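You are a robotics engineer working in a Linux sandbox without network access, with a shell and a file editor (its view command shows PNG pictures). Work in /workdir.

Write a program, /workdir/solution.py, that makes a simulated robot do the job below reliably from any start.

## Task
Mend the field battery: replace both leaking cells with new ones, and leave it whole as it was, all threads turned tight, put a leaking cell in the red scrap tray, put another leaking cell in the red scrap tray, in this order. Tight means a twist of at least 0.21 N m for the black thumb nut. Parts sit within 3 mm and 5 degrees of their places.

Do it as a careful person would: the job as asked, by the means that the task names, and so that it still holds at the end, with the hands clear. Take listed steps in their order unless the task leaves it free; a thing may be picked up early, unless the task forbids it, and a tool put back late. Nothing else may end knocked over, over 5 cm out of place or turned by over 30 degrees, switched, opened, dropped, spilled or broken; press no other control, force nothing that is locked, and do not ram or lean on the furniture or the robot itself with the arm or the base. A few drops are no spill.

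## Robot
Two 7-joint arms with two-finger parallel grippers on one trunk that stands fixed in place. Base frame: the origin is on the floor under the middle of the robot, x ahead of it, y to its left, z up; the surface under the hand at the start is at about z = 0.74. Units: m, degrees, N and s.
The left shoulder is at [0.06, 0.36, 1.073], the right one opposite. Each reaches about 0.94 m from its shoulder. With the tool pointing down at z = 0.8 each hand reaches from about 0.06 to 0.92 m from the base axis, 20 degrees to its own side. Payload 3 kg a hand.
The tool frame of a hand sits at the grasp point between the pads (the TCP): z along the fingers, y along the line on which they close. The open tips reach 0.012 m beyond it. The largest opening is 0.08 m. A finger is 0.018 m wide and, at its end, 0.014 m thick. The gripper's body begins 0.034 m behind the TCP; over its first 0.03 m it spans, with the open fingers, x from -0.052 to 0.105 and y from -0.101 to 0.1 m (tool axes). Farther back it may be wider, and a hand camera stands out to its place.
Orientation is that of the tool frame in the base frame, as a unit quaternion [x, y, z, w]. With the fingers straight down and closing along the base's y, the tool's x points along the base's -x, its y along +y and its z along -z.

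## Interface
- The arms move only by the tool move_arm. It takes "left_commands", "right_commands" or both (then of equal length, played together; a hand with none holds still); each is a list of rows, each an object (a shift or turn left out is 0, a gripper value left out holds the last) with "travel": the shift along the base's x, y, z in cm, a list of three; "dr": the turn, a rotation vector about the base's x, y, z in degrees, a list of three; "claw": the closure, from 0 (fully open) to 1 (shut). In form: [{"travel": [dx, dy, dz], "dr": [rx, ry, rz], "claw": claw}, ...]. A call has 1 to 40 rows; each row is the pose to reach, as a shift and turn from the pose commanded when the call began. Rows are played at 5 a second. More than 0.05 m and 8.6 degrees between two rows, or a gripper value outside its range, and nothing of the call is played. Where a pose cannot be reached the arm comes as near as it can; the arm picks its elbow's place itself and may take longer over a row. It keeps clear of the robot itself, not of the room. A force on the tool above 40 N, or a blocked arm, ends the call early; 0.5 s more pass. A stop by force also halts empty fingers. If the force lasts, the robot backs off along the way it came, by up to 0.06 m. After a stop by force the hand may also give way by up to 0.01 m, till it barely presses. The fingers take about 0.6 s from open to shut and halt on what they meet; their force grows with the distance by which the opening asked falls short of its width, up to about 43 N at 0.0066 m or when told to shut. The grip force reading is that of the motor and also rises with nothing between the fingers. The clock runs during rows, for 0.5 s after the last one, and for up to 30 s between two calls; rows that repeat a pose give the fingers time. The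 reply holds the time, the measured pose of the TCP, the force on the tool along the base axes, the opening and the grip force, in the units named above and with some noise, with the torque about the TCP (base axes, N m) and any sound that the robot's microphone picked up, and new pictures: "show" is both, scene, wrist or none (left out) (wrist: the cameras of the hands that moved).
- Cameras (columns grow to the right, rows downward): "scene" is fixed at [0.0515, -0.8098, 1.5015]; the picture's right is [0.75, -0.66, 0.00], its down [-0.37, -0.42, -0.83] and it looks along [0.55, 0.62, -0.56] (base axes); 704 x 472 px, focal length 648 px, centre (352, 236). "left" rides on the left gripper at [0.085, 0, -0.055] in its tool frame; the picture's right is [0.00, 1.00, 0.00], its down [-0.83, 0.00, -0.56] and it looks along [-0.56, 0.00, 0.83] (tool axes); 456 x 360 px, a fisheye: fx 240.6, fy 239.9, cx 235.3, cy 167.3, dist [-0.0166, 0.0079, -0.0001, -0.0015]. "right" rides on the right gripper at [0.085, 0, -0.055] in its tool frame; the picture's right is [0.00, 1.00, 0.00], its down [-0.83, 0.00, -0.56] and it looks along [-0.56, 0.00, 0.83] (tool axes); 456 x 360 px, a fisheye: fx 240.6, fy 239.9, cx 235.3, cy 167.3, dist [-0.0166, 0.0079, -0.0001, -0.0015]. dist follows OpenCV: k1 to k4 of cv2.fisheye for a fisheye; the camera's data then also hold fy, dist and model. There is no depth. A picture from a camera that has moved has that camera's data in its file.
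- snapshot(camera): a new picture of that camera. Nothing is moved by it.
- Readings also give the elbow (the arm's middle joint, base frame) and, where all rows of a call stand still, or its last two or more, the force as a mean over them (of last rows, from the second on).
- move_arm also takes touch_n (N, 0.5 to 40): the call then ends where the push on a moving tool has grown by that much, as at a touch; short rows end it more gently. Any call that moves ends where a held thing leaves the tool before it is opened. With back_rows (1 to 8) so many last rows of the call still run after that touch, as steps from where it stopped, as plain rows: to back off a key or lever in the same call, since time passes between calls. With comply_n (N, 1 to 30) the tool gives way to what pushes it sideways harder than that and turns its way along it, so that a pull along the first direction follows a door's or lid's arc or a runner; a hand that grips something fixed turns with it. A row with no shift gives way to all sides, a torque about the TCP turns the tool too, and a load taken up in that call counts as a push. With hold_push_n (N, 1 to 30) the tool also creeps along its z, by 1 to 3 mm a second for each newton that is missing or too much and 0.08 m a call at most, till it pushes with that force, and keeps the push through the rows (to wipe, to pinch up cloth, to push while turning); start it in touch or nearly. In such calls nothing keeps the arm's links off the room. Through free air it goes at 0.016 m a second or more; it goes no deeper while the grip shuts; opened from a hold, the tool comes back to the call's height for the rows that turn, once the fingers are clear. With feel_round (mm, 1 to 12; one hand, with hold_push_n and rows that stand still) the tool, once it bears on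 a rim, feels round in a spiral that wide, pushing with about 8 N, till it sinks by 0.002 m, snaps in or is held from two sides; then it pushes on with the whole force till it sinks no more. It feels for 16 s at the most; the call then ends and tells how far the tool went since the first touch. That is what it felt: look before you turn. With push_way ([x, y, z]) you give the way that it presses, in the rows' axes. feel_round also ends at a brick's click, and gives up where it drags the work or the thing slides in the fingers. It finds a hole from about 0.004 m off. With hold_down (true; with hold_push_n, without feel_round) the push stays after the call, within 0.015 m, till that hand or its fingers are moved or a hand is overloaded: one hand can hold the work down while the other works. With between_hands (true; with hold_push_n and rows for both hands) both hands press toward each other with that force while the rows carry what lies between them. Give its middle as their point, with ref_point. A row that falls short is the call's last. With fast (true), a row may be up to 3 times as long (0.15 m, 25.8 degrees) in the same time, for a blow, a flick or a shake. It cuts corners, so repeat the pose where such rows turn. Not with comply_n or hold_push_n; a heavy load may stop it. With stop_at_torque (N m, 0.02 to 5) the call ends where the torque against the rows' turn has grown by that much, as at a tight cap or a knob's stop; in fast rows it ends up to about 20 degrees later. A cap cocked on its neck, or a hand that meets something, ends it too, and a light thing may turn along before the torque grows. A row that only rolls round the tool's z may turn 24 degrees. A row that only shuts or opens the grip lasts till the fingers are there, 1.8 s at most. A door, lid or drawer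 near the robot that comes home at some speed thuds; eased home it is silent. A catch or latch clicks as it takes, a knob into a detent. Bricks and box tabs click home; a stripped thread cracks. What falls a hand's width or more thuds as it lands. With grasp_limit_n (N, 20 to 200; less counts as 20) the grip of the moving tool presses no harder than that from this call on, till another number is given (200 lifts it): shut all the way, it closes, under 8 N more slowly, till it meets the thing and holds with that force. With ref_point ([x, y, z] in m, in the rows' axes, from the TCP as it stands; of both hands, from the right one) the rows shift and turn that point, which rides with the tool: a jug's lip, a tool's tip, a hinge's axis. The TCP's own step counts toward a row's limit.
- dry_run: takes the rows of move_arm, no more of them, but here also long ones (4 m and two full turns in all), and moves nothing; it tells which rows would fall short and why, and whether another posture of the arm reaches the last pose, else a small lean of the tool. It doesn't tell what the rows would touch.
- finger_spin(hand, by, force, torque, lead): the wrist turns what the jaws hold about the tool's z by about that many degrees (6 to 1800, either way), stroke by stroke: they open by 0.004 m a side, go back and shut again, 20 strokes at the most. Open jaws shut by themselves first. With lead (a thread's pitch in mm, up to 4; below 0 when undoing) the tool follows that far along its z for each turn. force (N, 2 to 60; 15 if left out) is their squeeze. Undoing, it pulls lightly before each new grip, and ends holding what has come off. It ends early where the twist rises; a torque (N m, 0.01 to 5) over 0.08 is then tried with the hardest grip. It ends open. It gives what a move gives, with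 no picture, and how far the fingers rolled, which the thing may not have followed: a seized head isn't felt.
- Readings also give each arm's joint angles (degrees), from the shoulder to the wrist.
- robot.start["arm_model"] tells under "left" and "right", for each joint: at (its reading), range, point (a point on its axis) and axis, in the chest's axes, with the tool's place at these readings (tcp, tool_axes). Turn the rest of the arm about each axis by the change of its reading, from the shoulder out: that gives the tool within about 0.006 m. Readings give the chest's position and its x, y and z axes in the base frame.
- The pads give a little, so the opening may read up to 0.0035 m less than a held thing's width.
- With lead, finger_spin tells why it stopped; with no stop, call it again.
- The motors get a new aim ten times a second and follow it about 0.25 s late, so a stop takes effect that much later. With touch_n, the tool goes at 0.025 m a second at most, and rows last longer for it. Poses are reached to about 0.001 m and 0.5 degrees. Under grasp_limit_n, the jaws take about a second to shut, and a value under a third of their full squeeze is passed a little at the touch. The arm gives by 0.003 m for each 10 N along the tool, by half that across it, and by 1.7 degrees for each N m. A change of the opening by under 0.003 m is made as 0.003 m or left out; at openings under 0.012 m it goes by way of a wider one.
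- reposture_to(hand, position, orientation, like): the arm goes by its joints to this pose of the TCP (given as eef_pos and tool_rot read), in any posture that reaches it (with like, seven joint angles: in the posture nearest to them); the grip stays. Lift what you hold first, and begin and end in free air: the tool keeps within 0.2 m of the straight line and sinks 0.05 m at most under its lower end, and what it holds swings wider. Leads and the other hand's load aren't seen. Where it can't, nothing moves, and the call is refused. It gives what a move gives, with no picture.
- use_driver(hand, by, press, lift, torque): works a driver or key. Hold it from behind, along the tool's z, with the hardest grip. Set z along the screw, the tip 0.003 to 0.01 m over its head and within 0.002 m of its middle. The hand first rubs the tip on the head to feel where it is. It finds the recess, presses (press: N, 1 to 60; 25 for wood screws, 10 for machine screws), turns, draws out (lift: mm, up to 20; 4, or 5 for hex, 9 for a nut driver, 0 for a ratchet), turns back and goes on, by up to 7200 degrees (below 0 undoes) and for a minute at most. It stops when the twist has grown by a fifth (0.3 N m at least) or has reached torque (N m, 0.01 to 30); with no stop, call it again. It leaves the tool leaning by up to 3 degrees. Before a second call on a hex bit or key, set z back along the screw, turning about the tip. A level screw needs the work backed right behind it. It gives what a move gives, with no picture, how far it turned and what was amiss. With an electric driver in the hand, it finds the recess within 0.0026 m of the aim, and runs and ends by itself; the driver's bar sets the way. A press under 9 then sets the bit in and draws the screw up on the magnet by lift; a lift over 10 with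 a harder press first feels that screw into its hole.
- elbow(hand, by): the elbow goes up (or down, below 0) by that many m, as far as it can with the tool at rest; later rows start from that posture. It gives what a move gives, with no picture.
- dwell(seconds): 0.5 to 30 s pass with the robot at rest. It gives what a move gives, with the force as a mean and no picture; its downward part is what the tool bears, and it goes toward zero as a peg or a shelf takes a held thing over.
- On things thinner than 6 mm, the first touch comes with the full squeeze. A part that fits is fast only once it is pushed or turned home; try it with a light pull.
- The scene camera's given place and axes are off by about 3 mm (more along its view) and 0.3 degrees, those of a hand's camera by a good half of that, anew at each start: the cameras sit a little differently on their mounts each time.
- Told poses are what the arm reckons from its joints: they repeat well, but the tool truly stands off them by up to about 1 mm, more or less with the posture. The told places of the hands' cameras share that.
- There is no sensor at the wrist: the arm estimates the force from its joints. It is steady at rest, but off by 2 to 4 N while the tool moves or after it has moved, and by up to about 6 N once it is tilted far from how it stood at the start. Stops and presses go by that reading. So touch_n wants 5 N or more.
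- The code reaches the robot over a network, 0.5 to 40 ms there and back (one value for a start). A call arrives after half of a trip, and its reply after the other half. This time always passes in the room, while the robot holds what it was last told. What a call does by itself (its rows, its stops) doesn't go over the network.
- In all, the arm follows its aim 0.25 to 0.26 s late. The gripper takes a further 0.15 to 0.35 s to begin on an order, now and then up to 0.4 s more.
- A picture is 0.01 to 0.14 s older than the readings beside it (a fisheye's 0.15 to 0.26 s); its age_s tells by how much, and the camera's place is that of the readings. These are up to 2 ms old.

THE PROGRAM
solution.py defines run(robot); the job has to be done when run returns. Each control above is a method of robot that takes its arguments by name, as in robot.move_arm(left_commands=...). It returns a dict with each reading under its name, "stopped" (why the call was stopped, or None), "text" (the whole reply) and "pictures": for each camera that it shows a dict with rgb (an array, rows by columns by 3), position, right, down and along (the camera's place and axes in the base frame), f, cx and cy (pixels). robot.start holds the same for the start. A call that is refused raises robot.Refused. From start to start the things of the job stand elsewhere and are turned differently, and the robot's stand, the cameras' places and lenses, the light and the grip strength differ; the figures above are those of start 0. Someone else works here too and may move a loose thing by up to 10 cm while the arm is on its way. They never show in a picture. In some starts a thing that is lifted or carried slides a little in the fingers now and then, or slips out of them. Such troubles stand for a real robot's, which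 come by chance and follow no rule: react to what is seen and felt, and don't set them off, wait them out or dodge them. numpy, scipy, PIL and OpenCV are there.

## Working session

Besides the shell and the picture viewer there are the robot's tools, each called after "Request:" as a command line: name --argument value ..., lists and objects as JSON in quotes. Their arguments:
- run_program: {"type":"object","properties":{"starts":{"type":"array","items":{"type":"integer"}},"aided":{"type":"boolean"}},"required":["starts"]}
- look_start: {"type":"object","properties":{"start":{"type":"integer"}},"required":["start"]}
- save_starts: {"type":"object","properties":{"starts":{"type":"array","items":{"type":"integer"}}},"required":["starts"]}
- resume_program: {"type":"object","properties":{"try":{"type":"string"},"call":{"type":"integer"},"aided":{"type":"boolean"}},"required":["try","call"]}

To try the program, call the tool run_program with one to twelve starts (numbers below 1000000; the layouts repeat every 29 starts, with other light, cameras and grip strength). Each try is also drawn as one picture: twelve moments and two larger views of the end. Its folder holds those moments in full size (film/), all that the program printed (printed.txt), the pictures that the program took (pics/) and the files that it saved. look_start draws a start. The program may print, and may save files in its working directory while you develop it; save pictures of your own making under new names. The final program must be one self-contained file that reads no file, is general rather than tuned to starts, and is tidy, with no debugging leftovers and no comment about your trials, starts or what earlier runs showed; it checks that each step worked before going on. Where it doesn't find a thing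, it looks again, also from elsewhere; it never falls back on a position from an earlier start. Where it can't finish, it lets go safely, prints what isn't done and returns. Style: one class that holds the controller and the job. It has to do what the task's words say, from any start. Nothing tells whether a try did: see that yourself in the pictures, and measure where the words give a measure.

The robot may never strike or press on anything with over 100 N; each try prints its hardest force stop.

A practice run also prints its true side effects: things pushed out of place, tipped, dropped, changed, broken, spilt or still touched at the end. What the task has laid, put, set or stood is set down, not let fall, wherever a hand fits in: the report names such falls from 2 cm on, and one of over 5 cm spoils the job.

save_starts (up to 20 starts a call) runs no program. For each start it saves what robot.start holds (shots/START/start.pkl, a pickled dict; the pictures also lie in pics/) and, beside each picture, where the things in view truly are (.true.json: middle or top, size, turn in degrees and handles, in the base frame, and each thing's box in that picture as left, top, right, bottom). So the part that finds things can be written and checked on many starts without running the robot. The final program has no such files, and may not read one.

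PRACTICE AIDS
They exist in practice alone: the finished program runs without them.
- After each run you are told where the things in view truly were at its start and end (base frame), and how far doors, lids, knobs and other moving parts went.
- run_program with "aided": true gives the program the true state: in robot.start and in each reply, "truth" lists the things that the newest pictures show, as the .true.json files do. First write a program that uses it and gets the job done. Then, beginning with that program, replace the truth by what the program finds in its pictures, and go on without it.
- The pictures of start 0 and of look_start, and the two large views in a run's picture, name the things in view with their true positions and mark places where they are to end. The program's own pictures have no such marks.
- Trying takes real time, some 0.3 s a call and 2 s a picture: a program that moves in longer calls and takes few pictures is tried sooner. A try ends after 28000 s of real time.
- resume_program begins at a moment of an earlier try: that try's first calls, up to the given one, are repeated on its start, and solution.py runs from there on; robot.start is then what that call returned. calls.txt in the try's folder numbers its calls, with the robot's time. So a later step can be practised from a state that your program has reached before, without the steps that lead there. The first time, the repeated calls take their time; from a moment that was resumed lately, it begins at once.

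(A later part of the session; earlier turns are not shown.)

Request:
run_program --starts '[0,1,3,4,5,6,7,10,11,12]' --aided true

```text
start 0: the program crashed; ended at 0 s after 0 calls; force stops 0; side effects: none; picture: runs/020_start0/film.png
truly, at the start (base frame, m): blue dry cell middle [0.685, 0.015, 0.778], turned -90.0 degrees; blue dry cell middle [0.685, -0.031, 0.778], turned -90.0 degrees; blue dry cell middle [0.593, -0.238, 0.77], turned 37.0 degrees; blue dry cell middle [0.781, -0.253, 0.776], turned -74.0 degrees; blue dry cell middle [0.685, -0.169, 0.778], turned -90.0 degrees; blue dry cell middle [0.685, -0.215, 0.778], turned -90.0 degrees; yellow cell link middle [0.685, -0.008, 0.819], turned -90.0 degrees; yellow cell link middle [0.685, -0.1, 0.819], turned -90.0 degrees; yellow cell link middle [0.685, -0.192, 0.819], turned -90.0 degrees; clamp bar middle [0.685, -0.1, 0.82], turned -90.0 degrees; black thumb nut middle [0.685, 0.06, 0.833], turned -90.0 degrees; black thumb nut middle [0.685, -0.26, 0.833], turned -90.0 degrees; leaking cell middle [0.685, -0.077, 0.778], turned -90.0 degrees; leaking cell middle [0.685, -0.123, 0.778], turned -90.0 degrees; cells scrap top [0.665, 0.204, 0.744], turned -123.0 degrees; red scrap tray middle [0.665, 0.204, 0.76], turned -123.0 degrees
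truly, at the end (base frame, m): blue dry cell middle [0.685, 0.015, 0.778], turned -90.0 degrees; blue dry cell middle [0.685, -0.031, 0.778], turned -90.0 degrees; blue dry cell middle [0.593, -0.238, 0.77], turned 37.0 degrees; blue dry cell middle [0.781, -0.253, 0.776], turned -74.0 degrees; blue dry cell middle [0.685, -0.169, 0.778], turned -90.0 degrees; blue dry cell middle [0.685, -0.215, 0.778], turned -90.0 degrees; yellow cell link middle [0.685, -0.008, 0.819], turned -90.0 degrees; yellow cell link middle [0.685, -0.1, 0.819], turned -90.0 degrees; yellow cell link middle [0.685, -0.192, 0.819], turned -90.0 degrees; clamp bar middle [0.685, -0.1, 0.82], turned -90.0 degrees; black thumb nut middle [0.685, 0.06, 0.833], turned -90.0 degrees; black thumb nut middle [0.685, -0.26, 0.833], turned -90.0 degrees; leaking cell middle [0.685, -0.077, 0.778], turned -90.0 degrees; leaking cell middle [0.685, -0.123, 0.778], turned -90.0 degrees; cells scrap top [0.665, 0.204, 0.744], turned -123.0 degrees; red scrap tray middle [0.665, 0.204, 0.76], turned -123.0 degrees
t 0.0 cpu 0
Traceback (most recent call last):
  File "solution.py", line 1293, in run
    Dev(robot).run()
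    ~~~~~~~~~~~~~~^^
  File "solution.py", line 1269, in run
    super().run()
    ~~~~~~~~~~~^^
  File "solution.py", line 1165, in run
    self.tray, spares = self.take_stock()
                        ~~~~~~~~~~~~~~~^^
  File "solution.py", line 1128, in take_stock
    self.retire()
    ~~~~~~~~~~~^^
  File "solution.py", line 575, in retire
    self.travel((.38, SIDES[self.hand] * .48, 1.02), (0, 0, 0))
    ~~~~~~~~~~~^^^^^^^^^^^^^^^^^^^^^^^^^^^^^^^^^^^^^^^^^^^^^^^^
  File "solution.py", line 563, in travel
    self.rise(angles[1])
    ~~~~~~~~~^^^^^^^^^^^
  File "solution.py", line 557, in rise
    lack = self.passing_height(pitch) - self.pose()[0][2]
           ~~~~~~~~~~~~~~~~~~~^^^^^^^
  File "solution.py", line 554, in passing_height
    return SAFE_HEIGHT + self.depth(points, np.linspace(self.angles()[1], pitch, 9)).max()
                         ~~~~~~~~~~^^^^^^^^^^^^^^^^^^^^^^^^^^^^^^^^^^^^^^^^^^^^^^^^^
TypeError: 'int' object is not callable

start 1: the program crashed; ended at 0 s after 0 calls; force stops 0; side effects: none; picture: runs/020_start1/film.png
truly, at the start (base frame, m): blue dry cell middle [0.585, 0.115, 0.778], turned -90.0 degrees; blue dry cell middle [0.585, 0.069, 0.778], turned -90.0 degrees; blue dry cell middle [0.591, -0.35, 0.77], turned -65.0 degrees; blue dry cell middle [0.511, -0.297, 0.776], turned -99.0 degrees; blue dry cell middle [0.585, -0.069, 0.778], turned -90.0 degrees; blue dry cell middle [0.585, -0.115, 0.778], turned -90.0 degrees; yellow cell link middle [0.585, 0.092, 0.819], turned -90.0 degrees; yellow cell link middle [0.585, 0.0, 0.819], turned -90.0 degrees; yellow cell link middle [0.585, -0.092, 0.819], turned -90.0 degrees; clamp bar middle [0.585, 0.0, 0.82], turned -90.0 degrees; black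 thumb nut middle [0.585, 0.16, 0.833], turned -90.0 degrees; black thumb nut middle [0.585, -0.16, 0.833], turned -90.0 degrees; leaking cell middle [0.585, 0.023, 0.778], turned -90.0 degrees; leaking cell middle [0.585, -0.023, 0.778], turned -90.0 degrees; cells scrap top [0.5, 0.282, 0.744], turned -123.0 degrees; red scrap tray middle [0.5, 0.282, 0.76], turned -123.0 degrees
truly, at the end (base frame, m): blue dry cell middle [0.585, 0.115, 0.778], turned -90.0 degrees; blue dry cell middle [0.585, 0.069, 0.778], turned -90.0 degrees; blue dry cell middle [0.591, -0.35, 0.77], turned -65.0 degrees; blue dry cell middle [0.511, -0.297, 0.776], turned -99.0 degrees; blue dry cell middle [0.585, -0.069, 0.778], turned -90.0 degrees; blue dry cell middle [0.585, -0.115, 0.778], turned -90.0 degrees; yellow cell link middle [0.585, 0.092, 0.819], turned -90.0 degrees; yellow cell link middle [0.585, 0.0, 0.819], turned -90.0 degrees; yellow cell link middle [0.585, -0.092, 0.819], turned -90.0 degrees; clamp bar middle [0.585, 0.0, 0.82], turned -90.0 degrees; black thumb nut middle [0.585, 0.16, 0.833], turned -90.0 degrees; black thumb nut middle [0.585, -0.16, 0.833], turned -90.0 degrees; leaking cell middle [0.585, 0.023, 0.778], turned -90.0 degrees; leaking cell middle [0.585, -0.023, 0.778], turned -90.0 degrees; cells scrap top [0.5, 0.282, 0.744], turned -123.0 degrees; red scrap tray middle [0.5, 0.282, 0.76], turned -123.0 degrees
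t 0.0 cpu 0
Traceback (most recent call last):
  File "solution.py", line 1293, in run
    Dev(robot).run()
    ~~~~~~~~~~~~~~^^
  File "solution.py", line 1269, in run
    super().run()
    ~~~~~~~~~~~^^
  File "solution.py", line 1165, in run
    self.tray, spares = self.take_stock()
                        ~~~~~~~~~~~~~~~^^
  File "solution.py", line 1128, in take_stock
    self.retire()
    ~~~~~~~~~~~^^
  File "solution.py", line 575, in retire
    self.travel((.38, SIDES[self.hand] * .48, 1.02), (0, 0, 0))
    ~~~~~~~~~~~^^^^^^^^^^^^^^^^^^^^^^^^^^^^^^^^^^^^^^^^^^^^^^^^
  File "solution.py", line 563, in travel
    self.rise(angles[1])
    ~~~~~~~~~^^^^^^^^^^^
  File "solution.py", line 557, in rise
    lack = self.passing_height(pitch) - self.pose()[0][2]
           ~~~~~~~~~~~~~~~~~~~^^^^^^^
  File "solution.py", line 554, in passing_height
    return SAFE_HEIGHT + self.depth(points, np.linspace(self.angles()[1], pitch, 9)).max()
                         ~~~~~~~~~~^^^^^^^^^^^^^^^^^^^^^^^^^^^^^^^^^^^^^^^^^^^^^^^^^
TypeError: 'int' object is not callable

start 3: the program crashed; ended at 0 s after 0 calls; force stops 0; side effects: none; picture: runs/020_start3/film.png
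truly, at the start (base frame, m): blue dry cell middle [0.635, 0.115, 0.778], turned -90.0 degrees; blue dry cell middle [0.635, 0.069, 0.778], turned -90.0 degrees; blue dry cell middle [0.733, -0.036, 0.77], turned -55.0 degrees; blue dry cell middle [0.48, -0.173, 0.776], turned -59.0 degrees; blue dry cell middle [0.635, -0.069, 0.778], turned -90.0 degrees; blue dry cell middle [0.635, -0.115, 0.778], turned -90.0 degrees; yellow cell link middle [0.635, 0.092, 0.819], turned -90.0 degrees; yellow cell link middle [0.635, 0.0, 0.819], turned -90.0 degrees; yellow cell link middle [0.635, -0.092, 0.819], turned -90.0 degrees; clamp bar middle [0.635, 0.0, 0.82], turned -90.0 degrees; black thumb nut middle [0.635, 0.16, 0.833], turned -90.0 degrees; black thumb nut middle [0.635, -0.16, 0.833], turned -90.0 degrees; leaking cell middle [0.635, 0.023, 0.778], turned -90.0 degrees; leaking cell middle [0.635, -0.023, 0.778], turned -90.0 degrees; cells scrap top [0.508, 0.181, 0.744], turned -116.0 degrees; spare cell block middle [0.496, -0.2, 0.755], turned -59.0 degrees
truly, at the end (base frame, m): blue dry cell middle [0.635, 0.115, 0.778], turned -90.0 degrees; blue dry cell middle [0.635, 0.069, 0.778], turned -90.0 degrees; blue dry cell middle [0.733, -0.036, 0.77], turned -55.0 degrees; blue dry cell middle [0.48, -0.173, 0.776], turned -59.0 degrees; blue dry cell middle [0.635, -0.069, 0.778], turned -90.0 degrees; blue dry cell middle [0.635, -0.115, 0.778], turned -90.0 degrees; yellow cell link middle [0.635, 0.092, 0.819], turned -90.0 degrees; yellow cell link middle [0.635, 0.0, 0.819], turned -90.0 degrees; yellow cell link middle [0.635, -0.092, 0.819], turned -90.0 degrees; clamp bar middle [0.635, 0.0, 0.82], turned -90.0 degrees; black thumb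 nut middle [0.635, 0.16, 0.833], turned -90.0 degrees; black thumb nut middle [0.635, -0.16, 0.833], turned -90.0 degrees; leaking cell middle [0.635, 0.023, 0.778], turned -90.0 degrees; leaking cell middle [0.635, -0.023, 0.778], turned -90.0 degrees; cells scrap top [0.508, 0.181, 0.744], turned -116.0 degrees; spare cell block middle [0.496, -0.2, 0.755], turned -59.0 degrees
t 0.0 cpu 0
Traceback (most recent call last):
  File "solution.py", line 1293, in run
    Dev(robot).run()
    ~~~~~~~~~~~~~~^^
  File "solution.py", line 1269, in run
    super().run()
    ~~~~~~~~~~~^^
  File "solution.py", line 1165, in run
    self.tray, spares = self.take_stock()
                        ~~~~~~~~~~~~~~~^^
  File "solution.py", line 1128, in take_stock
    self.retire()
    ~~~~~~~~~~~^^
  File "solution.py", line 575, in retire
    self.travel((.38, SIDES[self.hand] * .48, 1.02), (0, 0, 0))
    ~~~~~~~~~~~^^^^^^^^^^^^^^^^^^^^^^^^^^^^^^^^^^^^^^^^^^^^^^^^
  File "solution.py", line 563, in travel
    self.rise(angles[1])
    ~~~~~~~~~^^^^^^^^^^^
  File "solution.py", line 557, in rise
    lack = self.passing_height(pitch) - self.pose()[0][2]
           ~~~~~~~~~~~~~~~~~~~^^^^^^^
  File "solution.py", line 554, in passing_height
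    return SAFE_HEIGHT + self.depth(points, np.linspace(self.angles()[1], pitch, 9)).max()
                         ~~~~~~~~~~^^^^^^^^^^^^^^^^^^^^^^^^^^^^^^^^^^^^^^^^^^^^^^^^^
TypeError: 'int' object is not callable

start 4: the program crashed; ended at 0 s after 0 calls; force stops 0; side effects: none; picture: runs/020_start4/film.png
truly, at the start (base frame, m): blue dry cell middle [0.585, 0.165, 0.778], turned -90.0 degrees; blue dry cell middle [0.585, 0.119, 0.778], turned -90.0 degrees; blue dry cell middle [0.627, -0.263, 0.77], turned 161.0 degrees; blue dry cell middle [0.486, -0.156, 0.776], turned -106.0 degrees; blue dry cell middle [0.585, -0.019, 0.778], turned -90.0 degrees; blue dry cell middle [0.585, -0.065, 0.778], turned -90.0 degrees; yellow cell link middle [0.585, 0.142, 0.819], turned -90.0 degrees; yellow cell link middle [0.585, 0.05, 0.819], turned -90.0 degrees; yellow cell link middle [0.585, -0.042, 0.819], turned -90.0 degrees; clamp bar middle [0.585, 0.05, 0.82], turned -90.0 degrees; black thumb nut middle [0.585, 0.21, 0.833], turned -90.0 degrees; black thumb nut middle [0.585, -0.11, 0.833], turned -90.0 degrees; leaking cell middle [0.585, 0.073, 0.778], turned -90.0 degrees; leaking cell middle [0.585, 0.027, 0.778], turned -90.0 degrees; cells scrap top [0.552, 0.383, 0.744], turned -87.0 degrees; red scrap tray middle [0.552, 0.383, 0.76], turned -87.0 degrees
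truly, at the end (base frame, m): blue dry cell middle [0.585, 0.165, 0.778], turned -90.0 degrees; blue dry cell middle [0.585, 0.119, 0.778], turned -90.0 degrees; blue dry cell middle [0.627, -0.263, 0.77], turned 161.0 degrees; blue dry cell middle [0.486, -0.156, 0.776], turned -106.0 degrees; blue dry cell middle [0.585, -0.019, 0.778], turned -90.0 degrees; blue dry cell middle [0.585, -0.065, 0.778], turned -90.0 degrees; yellow cell link middle [0.585, 0.142, 0.819], turned -90.0 degrees; yellow cell link middle [0.585, 0.05, 0.819], turned -90.0 degrees; yellow cell link middle [0.585, -0.042, 0.819], turned -90.0 degrees; clamp bar middle [0.585, 0.05, 0.82], turned -90.0 degrees; black thumb nut middle [0.585, 0.21, 0.833], turned -90.0 degrees; black thumb nut middle [0.585, -0.11, 0.833], turned -90.0 degrees; leaking cell middle [0.585, 0.073, 0.778], turned -90.0 degrees; leaking cell middle [0.585, 0.027, 0.778], turned -90.0 degrees; cells scrap top [0.552, 0.383, 0.744], turned -87.0 degrees; red scrap tray middle [0.552, 0.383, 0.76], turned -87.0 degrees
t 0.0 cpu 0
Traceback (most recent call last):
  File "solution.py", line 1293, in run
    Dev(robot).run()
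    ~~~~~~~~~~~~~~^^
  File "solution.py", line 1269, in run
    super().run()
    ~~~~~~~~~~~^^
  File "solution.py", line 1165, in run
    self.tray, spares = self.take_stock()
                        ~~~~~~~~~~~~~~~^^
  File "solution.py", line 1128, in take_stock
    self.retire()
    ~~~~~~~~~~~^^
  File "solution.py", line 575, in retire
    self.travel((.38, SIDES[self.hand] * .48, 1.02), (0, 0, 0))
    ~~~~~~~~~~~^^^^^^^^^^^^^^^^^^^^^^^^^^^^^^^^^^^^^^^^^^^^^^^^
  File "solution.py", line 563, in travel
    self.rise(angles[1])
    ~~~~~~~~~^^^^^^^^^^^
  File "solution.py", line 557, in rise
    lack = self.passing_height(pitch) - self.pose()[0][2]
           ~~~~~~~~~~~~~~~~~~~^^^^^^^
  File "solution.py", line 554, in passing_height
    return SAFE_HEIGHT + self.depth(points, np.linspace(self.angles()[1], pitch, 9)).max()
                         ~~~~~~~~~~^^^^^^^^^^^^^^^^^^^^^^^^^^^^^^^^^^^^^^^^^^^^^^^^^
TypeError: 'int' object is not callable

start 5: the program crashed; ended at 0 s after 0 calls; force stops 0; side effects: none; picture: runs/020_start5/film.png
truly, at the start (base frame, m): blue dry cell middle [0.685, 0.065, 0.778], turned -90.0 degrees; blue dry cell middle [0.685, 0.019, 0.778], turned -90.0 degrees; blue dry cell middle [0.681, -0.495, 0.77], turned 7.0 degrees; blue dry cell middle [0.779, -0.195, 0.776], turned -101.0 degrees; blue dry cell middle [0.685, -0.119, 0.778], turned -90.0 degrees; blue dry cell middle [0.685, -0.165, 0.778], turned -90.0 degrees; yellow cell link middle [0.685, 0.042, 0.819], turned -90.0 degrees; yellow cell link middle [0.685, -0.05, 0.819], turned -90.0 degrees; yellow cell link middle [0.685, -0.142, 0.819], turned -90.0 degrees; clamp bar middle [0.685, -0.05, 0.82], turned -90.0 degrees; black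 thumb nut middle [0.685, 0.11, 0.833], turned -90.0 degrees; black thumb nut middle [0.685, -0.21, 0.833], turned -90.0 degrees; leaking cell middle [0.685, -0.027, 0.778], turned -90.0 degrees; leaking cell middle [0.685, -0.073, 0.778], turned -90.0 degrees; cells scrap top [0.558, 0.237, 0.744], turned -82.0 degrees; red scrap tray middle [0.558, 0.237, 0.76], turned -82.0 degrees
truly, at the end (base frame, m): blue dry cell middle [0.685, 0.065, 0.778], turned -90.0 degrees; blue dry cell middle [0.685, 0.019, 0.778], turned -90.0 degrees; blue dry cell middle [0.681, -0.495, 0.77], turned 7.0 degrees; blue dry cell middle [0.779, -0.195, 0.776], turned -101.0 degrees; blue dry cell middle [0.685, -0.119, 0.778], turned -90.0 degrees; blue dry cell middle [0.685, -0.165, 0.778], turned -90.0 degrees; yellow cell link middle [0.685, 0.042, 0.819], turned -90.0 degrees; yellow cell link middle [0.685, -0.05, 0.819], turned -90.0 degrees; yellow cell link middle [0.685, -0.142, 0.819], turned -90.0 degrees; clamp bar middle [0.685, -0.05, 0.82], turned -90.0 degrees; black thumb nut middle [0.685, 0.11, 0.833], turned -90.0 degrees; black thumb nut middle [0.685, -0.21, 0.833], turned -90.0 degrees; leaking cell middle [0.685, -0.027, 0.778], turned -90.0 degrees; leaking cell middle [0.685, -0.073, 0.778], turned -90.0 degrees; cells scrap top [0.558, 0.237, 0.744], turned -82.0 degrees; red scrap tray middle [0.558, 0.237, 0.76], turned -82.0 degrees
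t 0.0 cpu 0
Traceback (most recent call last):
  File "solution.py", line 1293, in run
    Dev(robot).run()
    ~~~~~~~~~~~~~~^^
  File "solution.py", line 1269, in run
    super().run()
    ~~~~~~~~~~~^^
  File "solution.py", line 1165, in run
    self.tray, spares = self.take_stock()
                        ~~~~~~~~~~~~~~~^^
  File "solution.py", line 1128, in take_stock
    self.retire()
    ~~~~~~~~~~~^^
  File "solution.py", line 575, in retire
    self.travel((.38, SIDES[self.hand] * .48, 1.02), (0, 0, 0))
    ~~~~~~~~~~~^^^^^^^^^^^^^^^^^^^^^^^^^^^^^^^^^^^^^^^^^^^^^^^^
  File "solution.py", line 563, in travel
    self.rise(angles[1])
    ~~~~~~~~~^^^^^^^^^^^
  File "solution.py", line 557, in rise
    lack = self.passing_height(pitch) - self.pose()[0][2]
           ~~~~~~~~~~~~~~~~~~~^^^^^^^
  File "solution.py", line 554, in passing_height
    return SAFE_HEIGHT + self.depth(points, np.linspace(self.angles()[1], pitch, 9)).max()
                         ~~~~~~~~~~^^^^^^^^^^^^^^^^^^^^^^^^^^^^^^^^^^^^^^^^^^^^^^^^^
TypeError: 'int' object is not callable

start 6: the program crashed; ended at 0 s after 0 calls; force stops 0; side effects: none; picture: runs/020_start6/film.png
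truly, at the start (base frame, m): blue dry cell middle [0.585, 0.165, 0.778], turned -90.0 degrees; blue dry cell middle [0.585, 0.119, 0.778], turned -90.0 degrees; blue dry cell middle [0.617, -0.321, 0.77], turned -89.0 degrees; blue dry cell middle [0.538, -0.208, 0.776], turned -114.0 degrees; blue dry cell middle [0.585, -0.019, 0.778], turned -90.0 degrees; blue dry cell middle [0.585, -0.065, 0.778], turned -90.0 degrees; yellow cell link middle [0.585, 0.142, 0.819], turned -90.0 degrees; yellow cell link middle [0.585, 0.05, 0.819], turned -90.0 degrees; yellow cell link middle [0.585, -0.042, 0.819], turned -90.0 degrees; clamp bar middle [0.585, 0.05, 0.82], turned -90.0 degrees; black thumb nut middle [0.585, 0.21, 0.833], turned -90.0 degrees; black thumb nut middle [0.585, -0.11, 0.833], turned -90.0 degrees; leaking cell middle [0.585, 0.073, 0.778], turned -90.0 degrees; leaking cell middle [0.585, 0.027, 0.778], turned -90.0 degrees; cells scrap top [0.547, 0.334, 0.744], turned 17.0 degrees; cell holder middle [0.585, 0.05, 0.789], turned -90.0 degrees
truly, at the end (base frame, m): blue dry cell middle [0.585, 0.165, 0.778], turned -90.0 degrees; blue dry cell middle [0.585, 0.119, 0.778], turned -90.0 degrees; blue dry cell middle [0.617, -0.321, 0.77], turned -89.0 degrees; blue dry cell middle [0.538, -0.208, 0.776], turned -114.0 degrees; blue dry cell middle [0.585, -0.019, 0.778], turned -90.0 degrees; blue dry cell middle [0.585, -0.065, 0.778], turned -90.0 degrees; yellow cell link middle [0.585, 0.142, 0.819], turned -90.0 degrees; yellow cell link middle [0.585, 0.05, 0.819], turned -90.0 degrees; yellow cell link middle [0.585, -0.042, 0.819], turned -90.0 degrees; clamp bar middle [0.585, 0.05, 0.82], turned -90.0 degrees; black thumb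 nut middle [0.585, 0.21, 0.833], turned -90.0 degrees; black thumb nut middle [0.585, -0.11, 0.833], turned -90.0 degrees; leaking cell middle [0.585, 0.073, 0.778], turned -90.0 degrees; leaking cell middle [0.585, 0.027, 0.778], turned -90.0 degrees; cells scrap top [0.547, 0.334, 0.744], turned 17.0 degrees; cell holder middle [0.585, 0.05, 0.789], turned -90.0 degrees
t 0.0 cpu 0
Traceback (most recent call last):
  File "solution.py", line 1293, in run
    Dev(robot).run()
    ~~~~~~~~~~~~~~^^
  File "solution.py", line 1269, in run
    super().run()
    ~~~~~~~~~~~^^
  File "solution.py", line 1165, in run
    self.tray, spares = self.take_stock()
                        ~~~~~~~~~~~~~~~^^
  File "solution.py", line 1128, in take_stock
    self.retire()
    ~~~~~~~~~~~^^
  File "solution.py", line 575, in retire
    self.travel((.38, SIDES[self.hand] * .48, 1.02), (0, 0, 0))
    ~~~~~~~~~~~^^^^^^^^^^^^^^^^^^^^^^^^^^^^^^^^^^^^^^^^^^^^^^^^
  File "solution.py", line 563, in travel
    self.rise(angles[1])
    ~~~~~~~~~^^^^^^^^^^^
  File "solution.py", line 557, in rise
    lack = self.passing_height(pitch) - self.pose()[0][2]
           ~~~~~~~~~~~~~~~~~~~^^^^^^^
  File "solution.py", line 554, in passing_height
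    return SAFE_HEIGHT + self.depth(points, np.linspace(self.angles()[1], pitch, 9)).max()
                         ~~~~~~~~~~^^^^^^^^^^^^^^^^^^^^^^^^^^^^^^^^^^^^^^^^^^^^^^^^^
TypeError: 'int' object is not callable

start 7: the program crashed; ended at 0 s after 0 calls; force stops 0; side effects: none; picture: runs/020_start7/film.png
truly, at the start (base frame, m): blue dry cell middle [0.635, 0.065, 0.778], turned -90.0 degrees; blue dry cell middle [0.635, 0.019, 0.778], turned -90.0 degrees; blue dry cell middle [0.467, -0.303, 0.77], turned -91.0 degrees; blue dry cell middle [0.744, -0.337, 0.776], turned -68.0 degrees; blue dry cell middle [0.635, -0.119, 0.778], turned -90.0 degrees; blue dry cell middle [0.635, -0.165, 0.778], turned -90.0 degrees; yellow cell link middle [0.635, 0.042, 0.819], turned -90.0 degrees; yellow cell link middle [0.635, -0.05, 0.819], turned -90.0 degrees; yellow cell link middle [0.635, -0.142, 0.819], turned -90.0 degrees; clamp bar middle [0.635, -0.05, 0.82], turned -90.0 degrees; black thumb nut middle [0.635, 0.11, 0.833], turned -90.0 degrees; black thumb nut middle [0.635, -0.21, 0.833], turned -90.0 degrees; leaking cell middle [0.635, -0.027, 0.778], turned -90.0 degrees; leaking cell middle [0.635, -0.073, 0.778], turned -90.0 degrees; cells scrap top [0.668, 0.286, 0.744], turned -84.0 degrees; red scrap tray middle [0.668, 0.286, 0.76], turned -84.0 degrees
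truly, at the end (base frame, m): blue dry cell middle [0.635, 0.065, 0.778], turned -90.0 degrees; blue dry cell middle [0.635, 0.019, 0.778], turned -90.0 degrees; blue dry cell middle [0.467, -0.303, 0.77], turned -91.0 degrees; blue dry cell middle [0.744, -0.337, 0.776], turned -68.0 degrees; blue dry cell middle [0.635, -0.119, 0.778], turned -90.0 degrees; blue dry cell middle [0.635, -0.165, 0.778], turned -90.0 degrees; yellow cell link middle [0.635, 0.042, 0.819], turned -90.0 degrees; yellow cell link middle [0.635, -0.05, 0.819], turned -90.0 degrees; yellow cell link middle [0.635, -0.142, 0.819], turned -90.0 degrees; clamp bar middle [0.635, -0.05, 0.82], turned -90.0 degrees; black thumb nut middle [0.635, 0.11, 0.833], turned -90.0 degrees; black thumb nut middle [0.635, -0.21, 0.833], turned -90.0 degrees; leaking cell middle [0.635, -0.027, 0.778], turned -90.0 degrees; leaking cell middle [0.635, -0.073, 0.778], turned -90.0 degrees; cells scrap top [0.668, 0.286, 0.744], turned -84.0 degrees; red scrap tray middle [0.668, 0.286, 0.76], turned -84.0 degrees
t 0.0 cpu 0
Traceback (most recent call last):
  File "solution.py", line 1293, in run
    Dev(robot).run()
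    ~~~~~~~~~~~~~~^^
  File "solution.py", line 1269, in run
    super().run()
    ~~~~~~~~~~~^^
  File "solution.py", line 1165, in run
    self.tray, spares = self.take_stock()
                        ~~~~~~~~~~~~~~~^^
  File "solution.py", line 1128, in take_stock
    self.retire()
    ~~~~~~~~~~~^^
  File "solution.py", line 575, in retire
    self.travel((.38, SIDES[self.hand] * .48, 1.02), (0, 0, 0))
    ~~~~~~~~~~~^^^^^^^^^^^^^^^^^^^^^^^^^^^^^^^^^^^^^^^^^^^^^^^^
  File "solution.py", line 563, in travel
    self.rise(angles[1])
    ~~~~~~~~~^^^^^^^^^^^
  File "solution.py", line 557, in rise
    lack = self.passing_height(pitch) - self.pose()[0][2]
           ~~~~~~~~~~~~~~~~~~~^^^^^^^
  File "solution.py", line 554, in passing_height
    return SAFE_HEIGHT + self.depth(points, np.linspace(self.angles()[1], pitch, 9)).max()
                         ~~~~~~~~~~^^^^^^^^^^^^^^^^^^^^^^^^^^^^^^^^^^^^^^^^^^^^^^^^^
TypeError: 'int' object is not callable

start 10: the program crashed; ended at 0 s after 0 calls; force stops 0; side effects: none; picture: runs/020_start10/film.png
truly, at the start (base frame, m): blue dry cell middle [0.585, 0.115, 0.778], turned -90.0 degrees; blue dry cell middle [0.642, -0.245, 0.77], turned 51.0 degrees; blue dry cell middle [0.502, -0.235, 0.776], turned -87.0 degrees; yellow cell link middle [0.585, 0.092, 0.819], turned -90.0 degrees; yellow cell link middle [0.585, 0.0, 0.819], turned -90.0 degrees; yellow cell link middle [0.585, -0.092, 0.819], turned -90.0 degrees; clamp bar middle [0.585, 0.0, 0.82], turned -90.0 degrees; black thumb nut middle [0.585, 0.16, 0.833], turned -90.0 degrees; black thumb nut middle [0.585, -0.16, 0.833], turned -90.0 degrees; leaking cell middle [0.585, 0.023, 0.778], turned -90.0 degrees; cells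 scrap top [0.715, 0.246, 0.744], turned -113.0 degrees; spare cell block middle [0.503, -0.267, 0.755], turned -87.0 degrees; red scrap tray middle [0.715, 0.246, 0.76], turned -113.0 degrees; leaflet middle [0.887, -0.119, 0.873], turned -111.0 degrees; cell holder middle [0.585, 0.0, 0.789], turned -90.0 degrees
truly, at the end (base frame, m): blue dry cell middle [0.585, 0.115, 0.778], turned -90.0 degrees; blue dry cell middle [0.642, -0.245, 0.77], turned 51.0 degrees; blue dry cell middle [0.502, -0.235, 0.776], turned -87.0 degrees; yellow cell link middle [0.585, 0.092, 0.819], turned -90.0 degrees; yellow cell link middle [0.585, 0.0, 0.819], turned -90.0 degrees; yellow cell link middle [0.585, -0.092, 0.819], turned -90.0 degrees; clamp bar middle [0.585, 0.0, 0.82], turned -90.0 degrees; black thumb nut middle [0.585, 0.16, 0.833], turned -90.0 degrees; black thumb nut middle [0.585, -0.16, 0.833], turned -90.0 degrees; leaking cell middle [0.585, 0.023, 0.778], turned -90.0 degrees; cells scrap top [0.715, 0.246, 0.744], turned -113.0 degrees; spare cell block middle [0.503, -0.267, 0.755], turned -87.0 degrees; red scrap tray middle [0.715, 0.246, 0.76], turned -113.0 degrees; leaflet middle [0.887, -0.119, 0.873], turned -111.0 degrees; cell holder middle [0.585, 0.0, 0.789], turned -90.0 degrees
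t 0.0 cpu 0
Traceback (most recent call last):
  File "solution.py", line 1293, in run
    Dev(robot).run()
    ~~~~~~~~~~~~~~^^
  File "solution.py", line 1269, in run
    super().run()
    ~~~~~~~~~~~^^
  File "solution.py", line 1165, in run
    self.tray, spares = self.take_stock()
                        ~~~~~~~~~~~~~~~^^
  File "solution.py", line 1128, in take_stock
    self.retire()
    ~~~~~~~~~~~^^
  File "solution.py", line 575, in retire
    self.travel((.38, SIDES[self.hand] * .48, 1.02), (0, 0, 0))
    ~~~~~~~~~~~^^^^^^^^^^^^^^^^^^^^^^^^^^^^^^^^^^^^^^^^^^^^^^^^
  File "solution.py", line 563, in travel
    self.rise(angles[1])
    ~~~~~~~~~^^^^^^^^^^^
  File "solution.py", line 557, in rise
    lack = self.passing_height(pitch) - self.pose()[0][2]
           ~~~~~~~~~~~~~~~~~~~^^^^^^^
  File "solution.py", line 554, in passing_height
    return SAFE_HEIGHT + self.depth(points, np.linspace(self.angles()[1], pitch, 9)).max()
                         ~~~~~~~~~~^^^^^^^^^^^^^^^^^^^^^^^^^^^^^^^^^^^^^^^^^^^^^^^^^
TypeError: 'int' object is not callable

start 11: the program crashed; ended at 0 s after 0 calls; force stops 0; side effects: none; picture: runs/020_start11/film.png
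truly, at the start (base frame, m): blue dry cell middle [0.685, 0.065, 0.778], turned -90.0 degrees; blue dry cell middle [0.685, 0.019, 0.778], turned -90.0 degrees; blue dry cell middle [0.774, -0.191, 0.77], turned 28.0 degrees; blue dry cell middle [0.613, -0.311, 0.776], turned -117.0 degrees; blue dry cell middle [0.685, -0.119, 0.778], turned -90.0 degrees; blue dry cell middle [0.685, -0.165, 0.778], turned -90.0 degrees; yellow cell link middle [0.685, 0.042, 0.819], turned -90.0 degrees; yellow cell link middle [0.685, -0.05, 0.819], turned -90.0 degrees; yellow cell link middle [0.685, -0.142, 0.819], turned -90.0 degrees; clamp bar middle [0.685, -0.05, 0.82], turned -90.0 degrees; black thumb nut middle [0.685, 0.11, 0.833], turned -90.0 degrees; black thumb nut middle [0.685, -0.21, 0.833], turned -90.0 degrees; leaking cell middle [0.685, -0.027, 0.778], turned -90.0 degrees; leaking cell middle [0.685, -0.073, 0.778], turned -90.0 degrees; cells scrap top [0.563, 0.15, 0.744], turned -74.0 degrees; red scrap tray middle [0.563, 0.15, 0.76], turned -74.0 degrees
truly, at the end (base frame, m): blue dry cell middle [0.685, 0.065, 0.778], turned -90.0 degrees; blue dry cell middle [0.685, 0.019, 0.778], turned -90.0 degrees; blue dry cell middle [0.774, -0.191, 0.77], turned 28.0 degrees; blue dry cell middle [0.613, -0.311, 0.776], turned -117.0 degrees; blue dry cell middle [0.685, -0.119, 0.778], turned -90.0 degrees; blue dry cell middle [0.685, -0.165, 0.778], turned -90.0 degrees; yellow cell link middle [0.685, 0.042, 0.819], turned -90.0 degrees; yellow cell link middle [0.685, -0.05, 0.819], turned -90.0 degrees; yellow cell link middle [0.685, -0.142, 0.819], turned -90.0 degrees; clamp bar middle [0.685, -0.05, 0.82], turned -90.0 degrees; black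 thumb nut middle [0.685, 0.11, 0.833], turned -90.0 degrees; black thumb nut middle [0.685, -0.21, 0.833], turned -90.0 degrees; leaking cell middle [0.685, -0.027, 0.778], turned -90.0 degrees; leaking cell middle [0.685, -0.073, 0.778], turned -90.0 degrees; cells scrap top [0.563, 0.15, 0.744], turned -74.0 degrees; red scrap tray middle [0.563, 0.15, 0.76], turned -74.0 degrees
t 0.0 cpu 0
Traceback (most recent call last):
  File "solution.py", line 1293, in run
    Dev(robot).run()
    ~~~~~~~~~~~~~~^^
  File "solution.py", line 1269, in run
    super().run()
    ~~~~~~~~~~~^^
  File "solution.py", line 1165, in run
    self.tray, spares = self.take_stock()
                        ~~~~~~~~~~~~~~~^^
  File "solution.py", line 1128, in take_stock
    self.retire()
    ~~~~~~~~~~~^^
  File "solution.py", line 575, in retire
    self.travel((.38, SIDES[self.hand] * .48, 1.02), (0, 0, 0))
    ~~~~~~~~~~~^^^^^^^^^^^^^^^^^^^^^^^^^^^^^^^^^^^^^^^^^^^^^^^^
  File "solution.py", line 563, in travel
    self.rise(angles[1])
    ~~~~~~~~~^^^^^^^^^^^
  File "solution.py", line 557, in rise
    lack = self.passing_height(pitch) - self.pose()[0][2]
           ~~~~~~~~~~~~~~~~~~~^^^^^^^
  File "solution.py", line 554, in passing_height
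    return SAFE_HEIGHT + self.depth(points, np.linspace(self.angles()[1], pitch, 9)).max()
                         ~~~~~~~~~~^^^^^^^^^^^^^^^^^^^^^^^^^^^^^^^^^^^^^^^^^^^^^^^^^
TypeError: 'int' object is not callable

start 12: the program crashed; ended at 0 s after 0 calls; force stops 0; side effects: none; picture: runs/020_start12/film.png
truly, at the start (base frame, m): blue dry cell middle [0.635, 0.115, 0.778], turned -90.0 degrees; blue dry cell middle [0.635, 0.069, 0.778], turned -90.0 degrees; blue dry cell middle [0.507, -0.171, 0.77], turned -25.0 degrees; blue dry cell middle [0.765, -0.155, 0.776], turned -101.0 degrees; blue dry cell middle [0.635, -0.069, 0.778], turned -90.0 degrees; blue dry cell middle [0.635, -0.115, 0.778], turned -90.0 degrees; yellow cell link middle [0.635, 0.092, 0.819], turned -90.0 degrees; yellow cell link middle [0.635, 0.0, 0.819], turned -90.0 degrees; yellow cell link middle [0.635, -0.092, 0.819], turned -90.0 degrees; clamp bar middle [0.635, 0.0, 0.82], turned -90.0 degrees; black thumb nut middle [0.635, 0.16, 0.833], turned -90.0 degrees; black thumb nut middle [0.635, -0.16, 0.833], turned -90.0 degrees; leaking cell middle [0.635, 0.023, 0.778], turned -90.0 degrees; leaking cell middle [0.635, -0.023, 0.778], turned -90.0 degrees; cells scrap top [0.695, 0.313, 0.744], turned -90.0 degrees; red scrap tray middle [0.695, 0.313, 0.76], turned -90.0 degrees
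truly, at the end (base frame, m): blue dry cell middle [0.635, 0.115, 0.778], turned -90.0 degrees; blue dry cell middle [0.635, 0.069, 0.778], turned -90.0 degrees; blue dry cell middle [0.507, -0.171, 0.77], turned -25.0 degrees; blue dry cell middle [0.765, -0.155, 0.776], turned -101.0 degrees; blue dry cell middle [0.635, -0.069, 0.778], turned -90.0 degrees; blue dry cell middle [0.635, -0.115, 0.778], turned -90.0 degrees; yellow cell link middle [0.635, 0.092, 0.819], turned -90.0 degrees; yellow cell link middle [0.635, 0.0, 0.819], turned -90.0 degrees; yellow cell link middle [0.635, -0.092, 0.819], turned -90.0 degrees; clamp bar middle [0.635, 0.0, 0.82], turned -90.0 degrees; black thumb nut middle [0.635, 0.16, 0.833], turned -90.0 degrees; black thumb nut middle [0.635, -0.16, 0.833], turned -90.0 degrees; leaking cell middle [0.635, 0.023, 0.778], turned -90.0 degrees; leaking cell middle [0.635, -0.023, 0.778], turned -90.0 degrees; cells scrap top [0.695, 0.313, 0.744], turned -90.0 degrees; red scrap tray middle [0.695, 0.313, 0.76], turned -90.0 degrees
t 0.0 cpu 0
Traceback (most recent call last):
  File "solution.py", line 1293, in run
    Dev(robot).run()
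    ~~~~~~~~~~~~~~^^
  File "solution.py", line 1269, in run
    super().run()
    ~~~~~~~~~~~^^
  File "solution.py", line 1165, in run
    self.tray, spares = self.take_stock()
                        ~~~~~~~~~~~~~~~^^
  File "solution.py", line 1128, in take_stock
    self.retire()
    ~~~~~~~~~~~^^
  File "solution.py", line 575, in retire
    self.travel((.38, SIDES[self.hand] * .48, 1.02), (0, 0, 0))
    ~~~~~~~~~~~^^^^^^^^^^^^^^^^^^^^^^^^^^^^^^^^^^^^^^^^^^^^^^^^
  File "solution.py", line 563, in travel
    self.rise(angles[1])
    ~~~~~~~~~^^^^^^^^^^^
  File "solution.py", line 557, in rise
    lack = self.passing_height(pitch) - self.pose()[0][2]
           ~~~~~~~~~~~~~~~~~~~^^^^^^^
  File "solution.py", line 554, in passing_height
    return SAFE_HEIGHT + self.depth(points, np.linspace(self.angles()[1], pitch, 9)).max()
                         ~~~~~~~~~~^^^^^^^^^^^^^^^^^^^^^^^^^^^^^^^^^^^^^^^^^^^^^^^^^
TypeError: 'int' object is not callable
```

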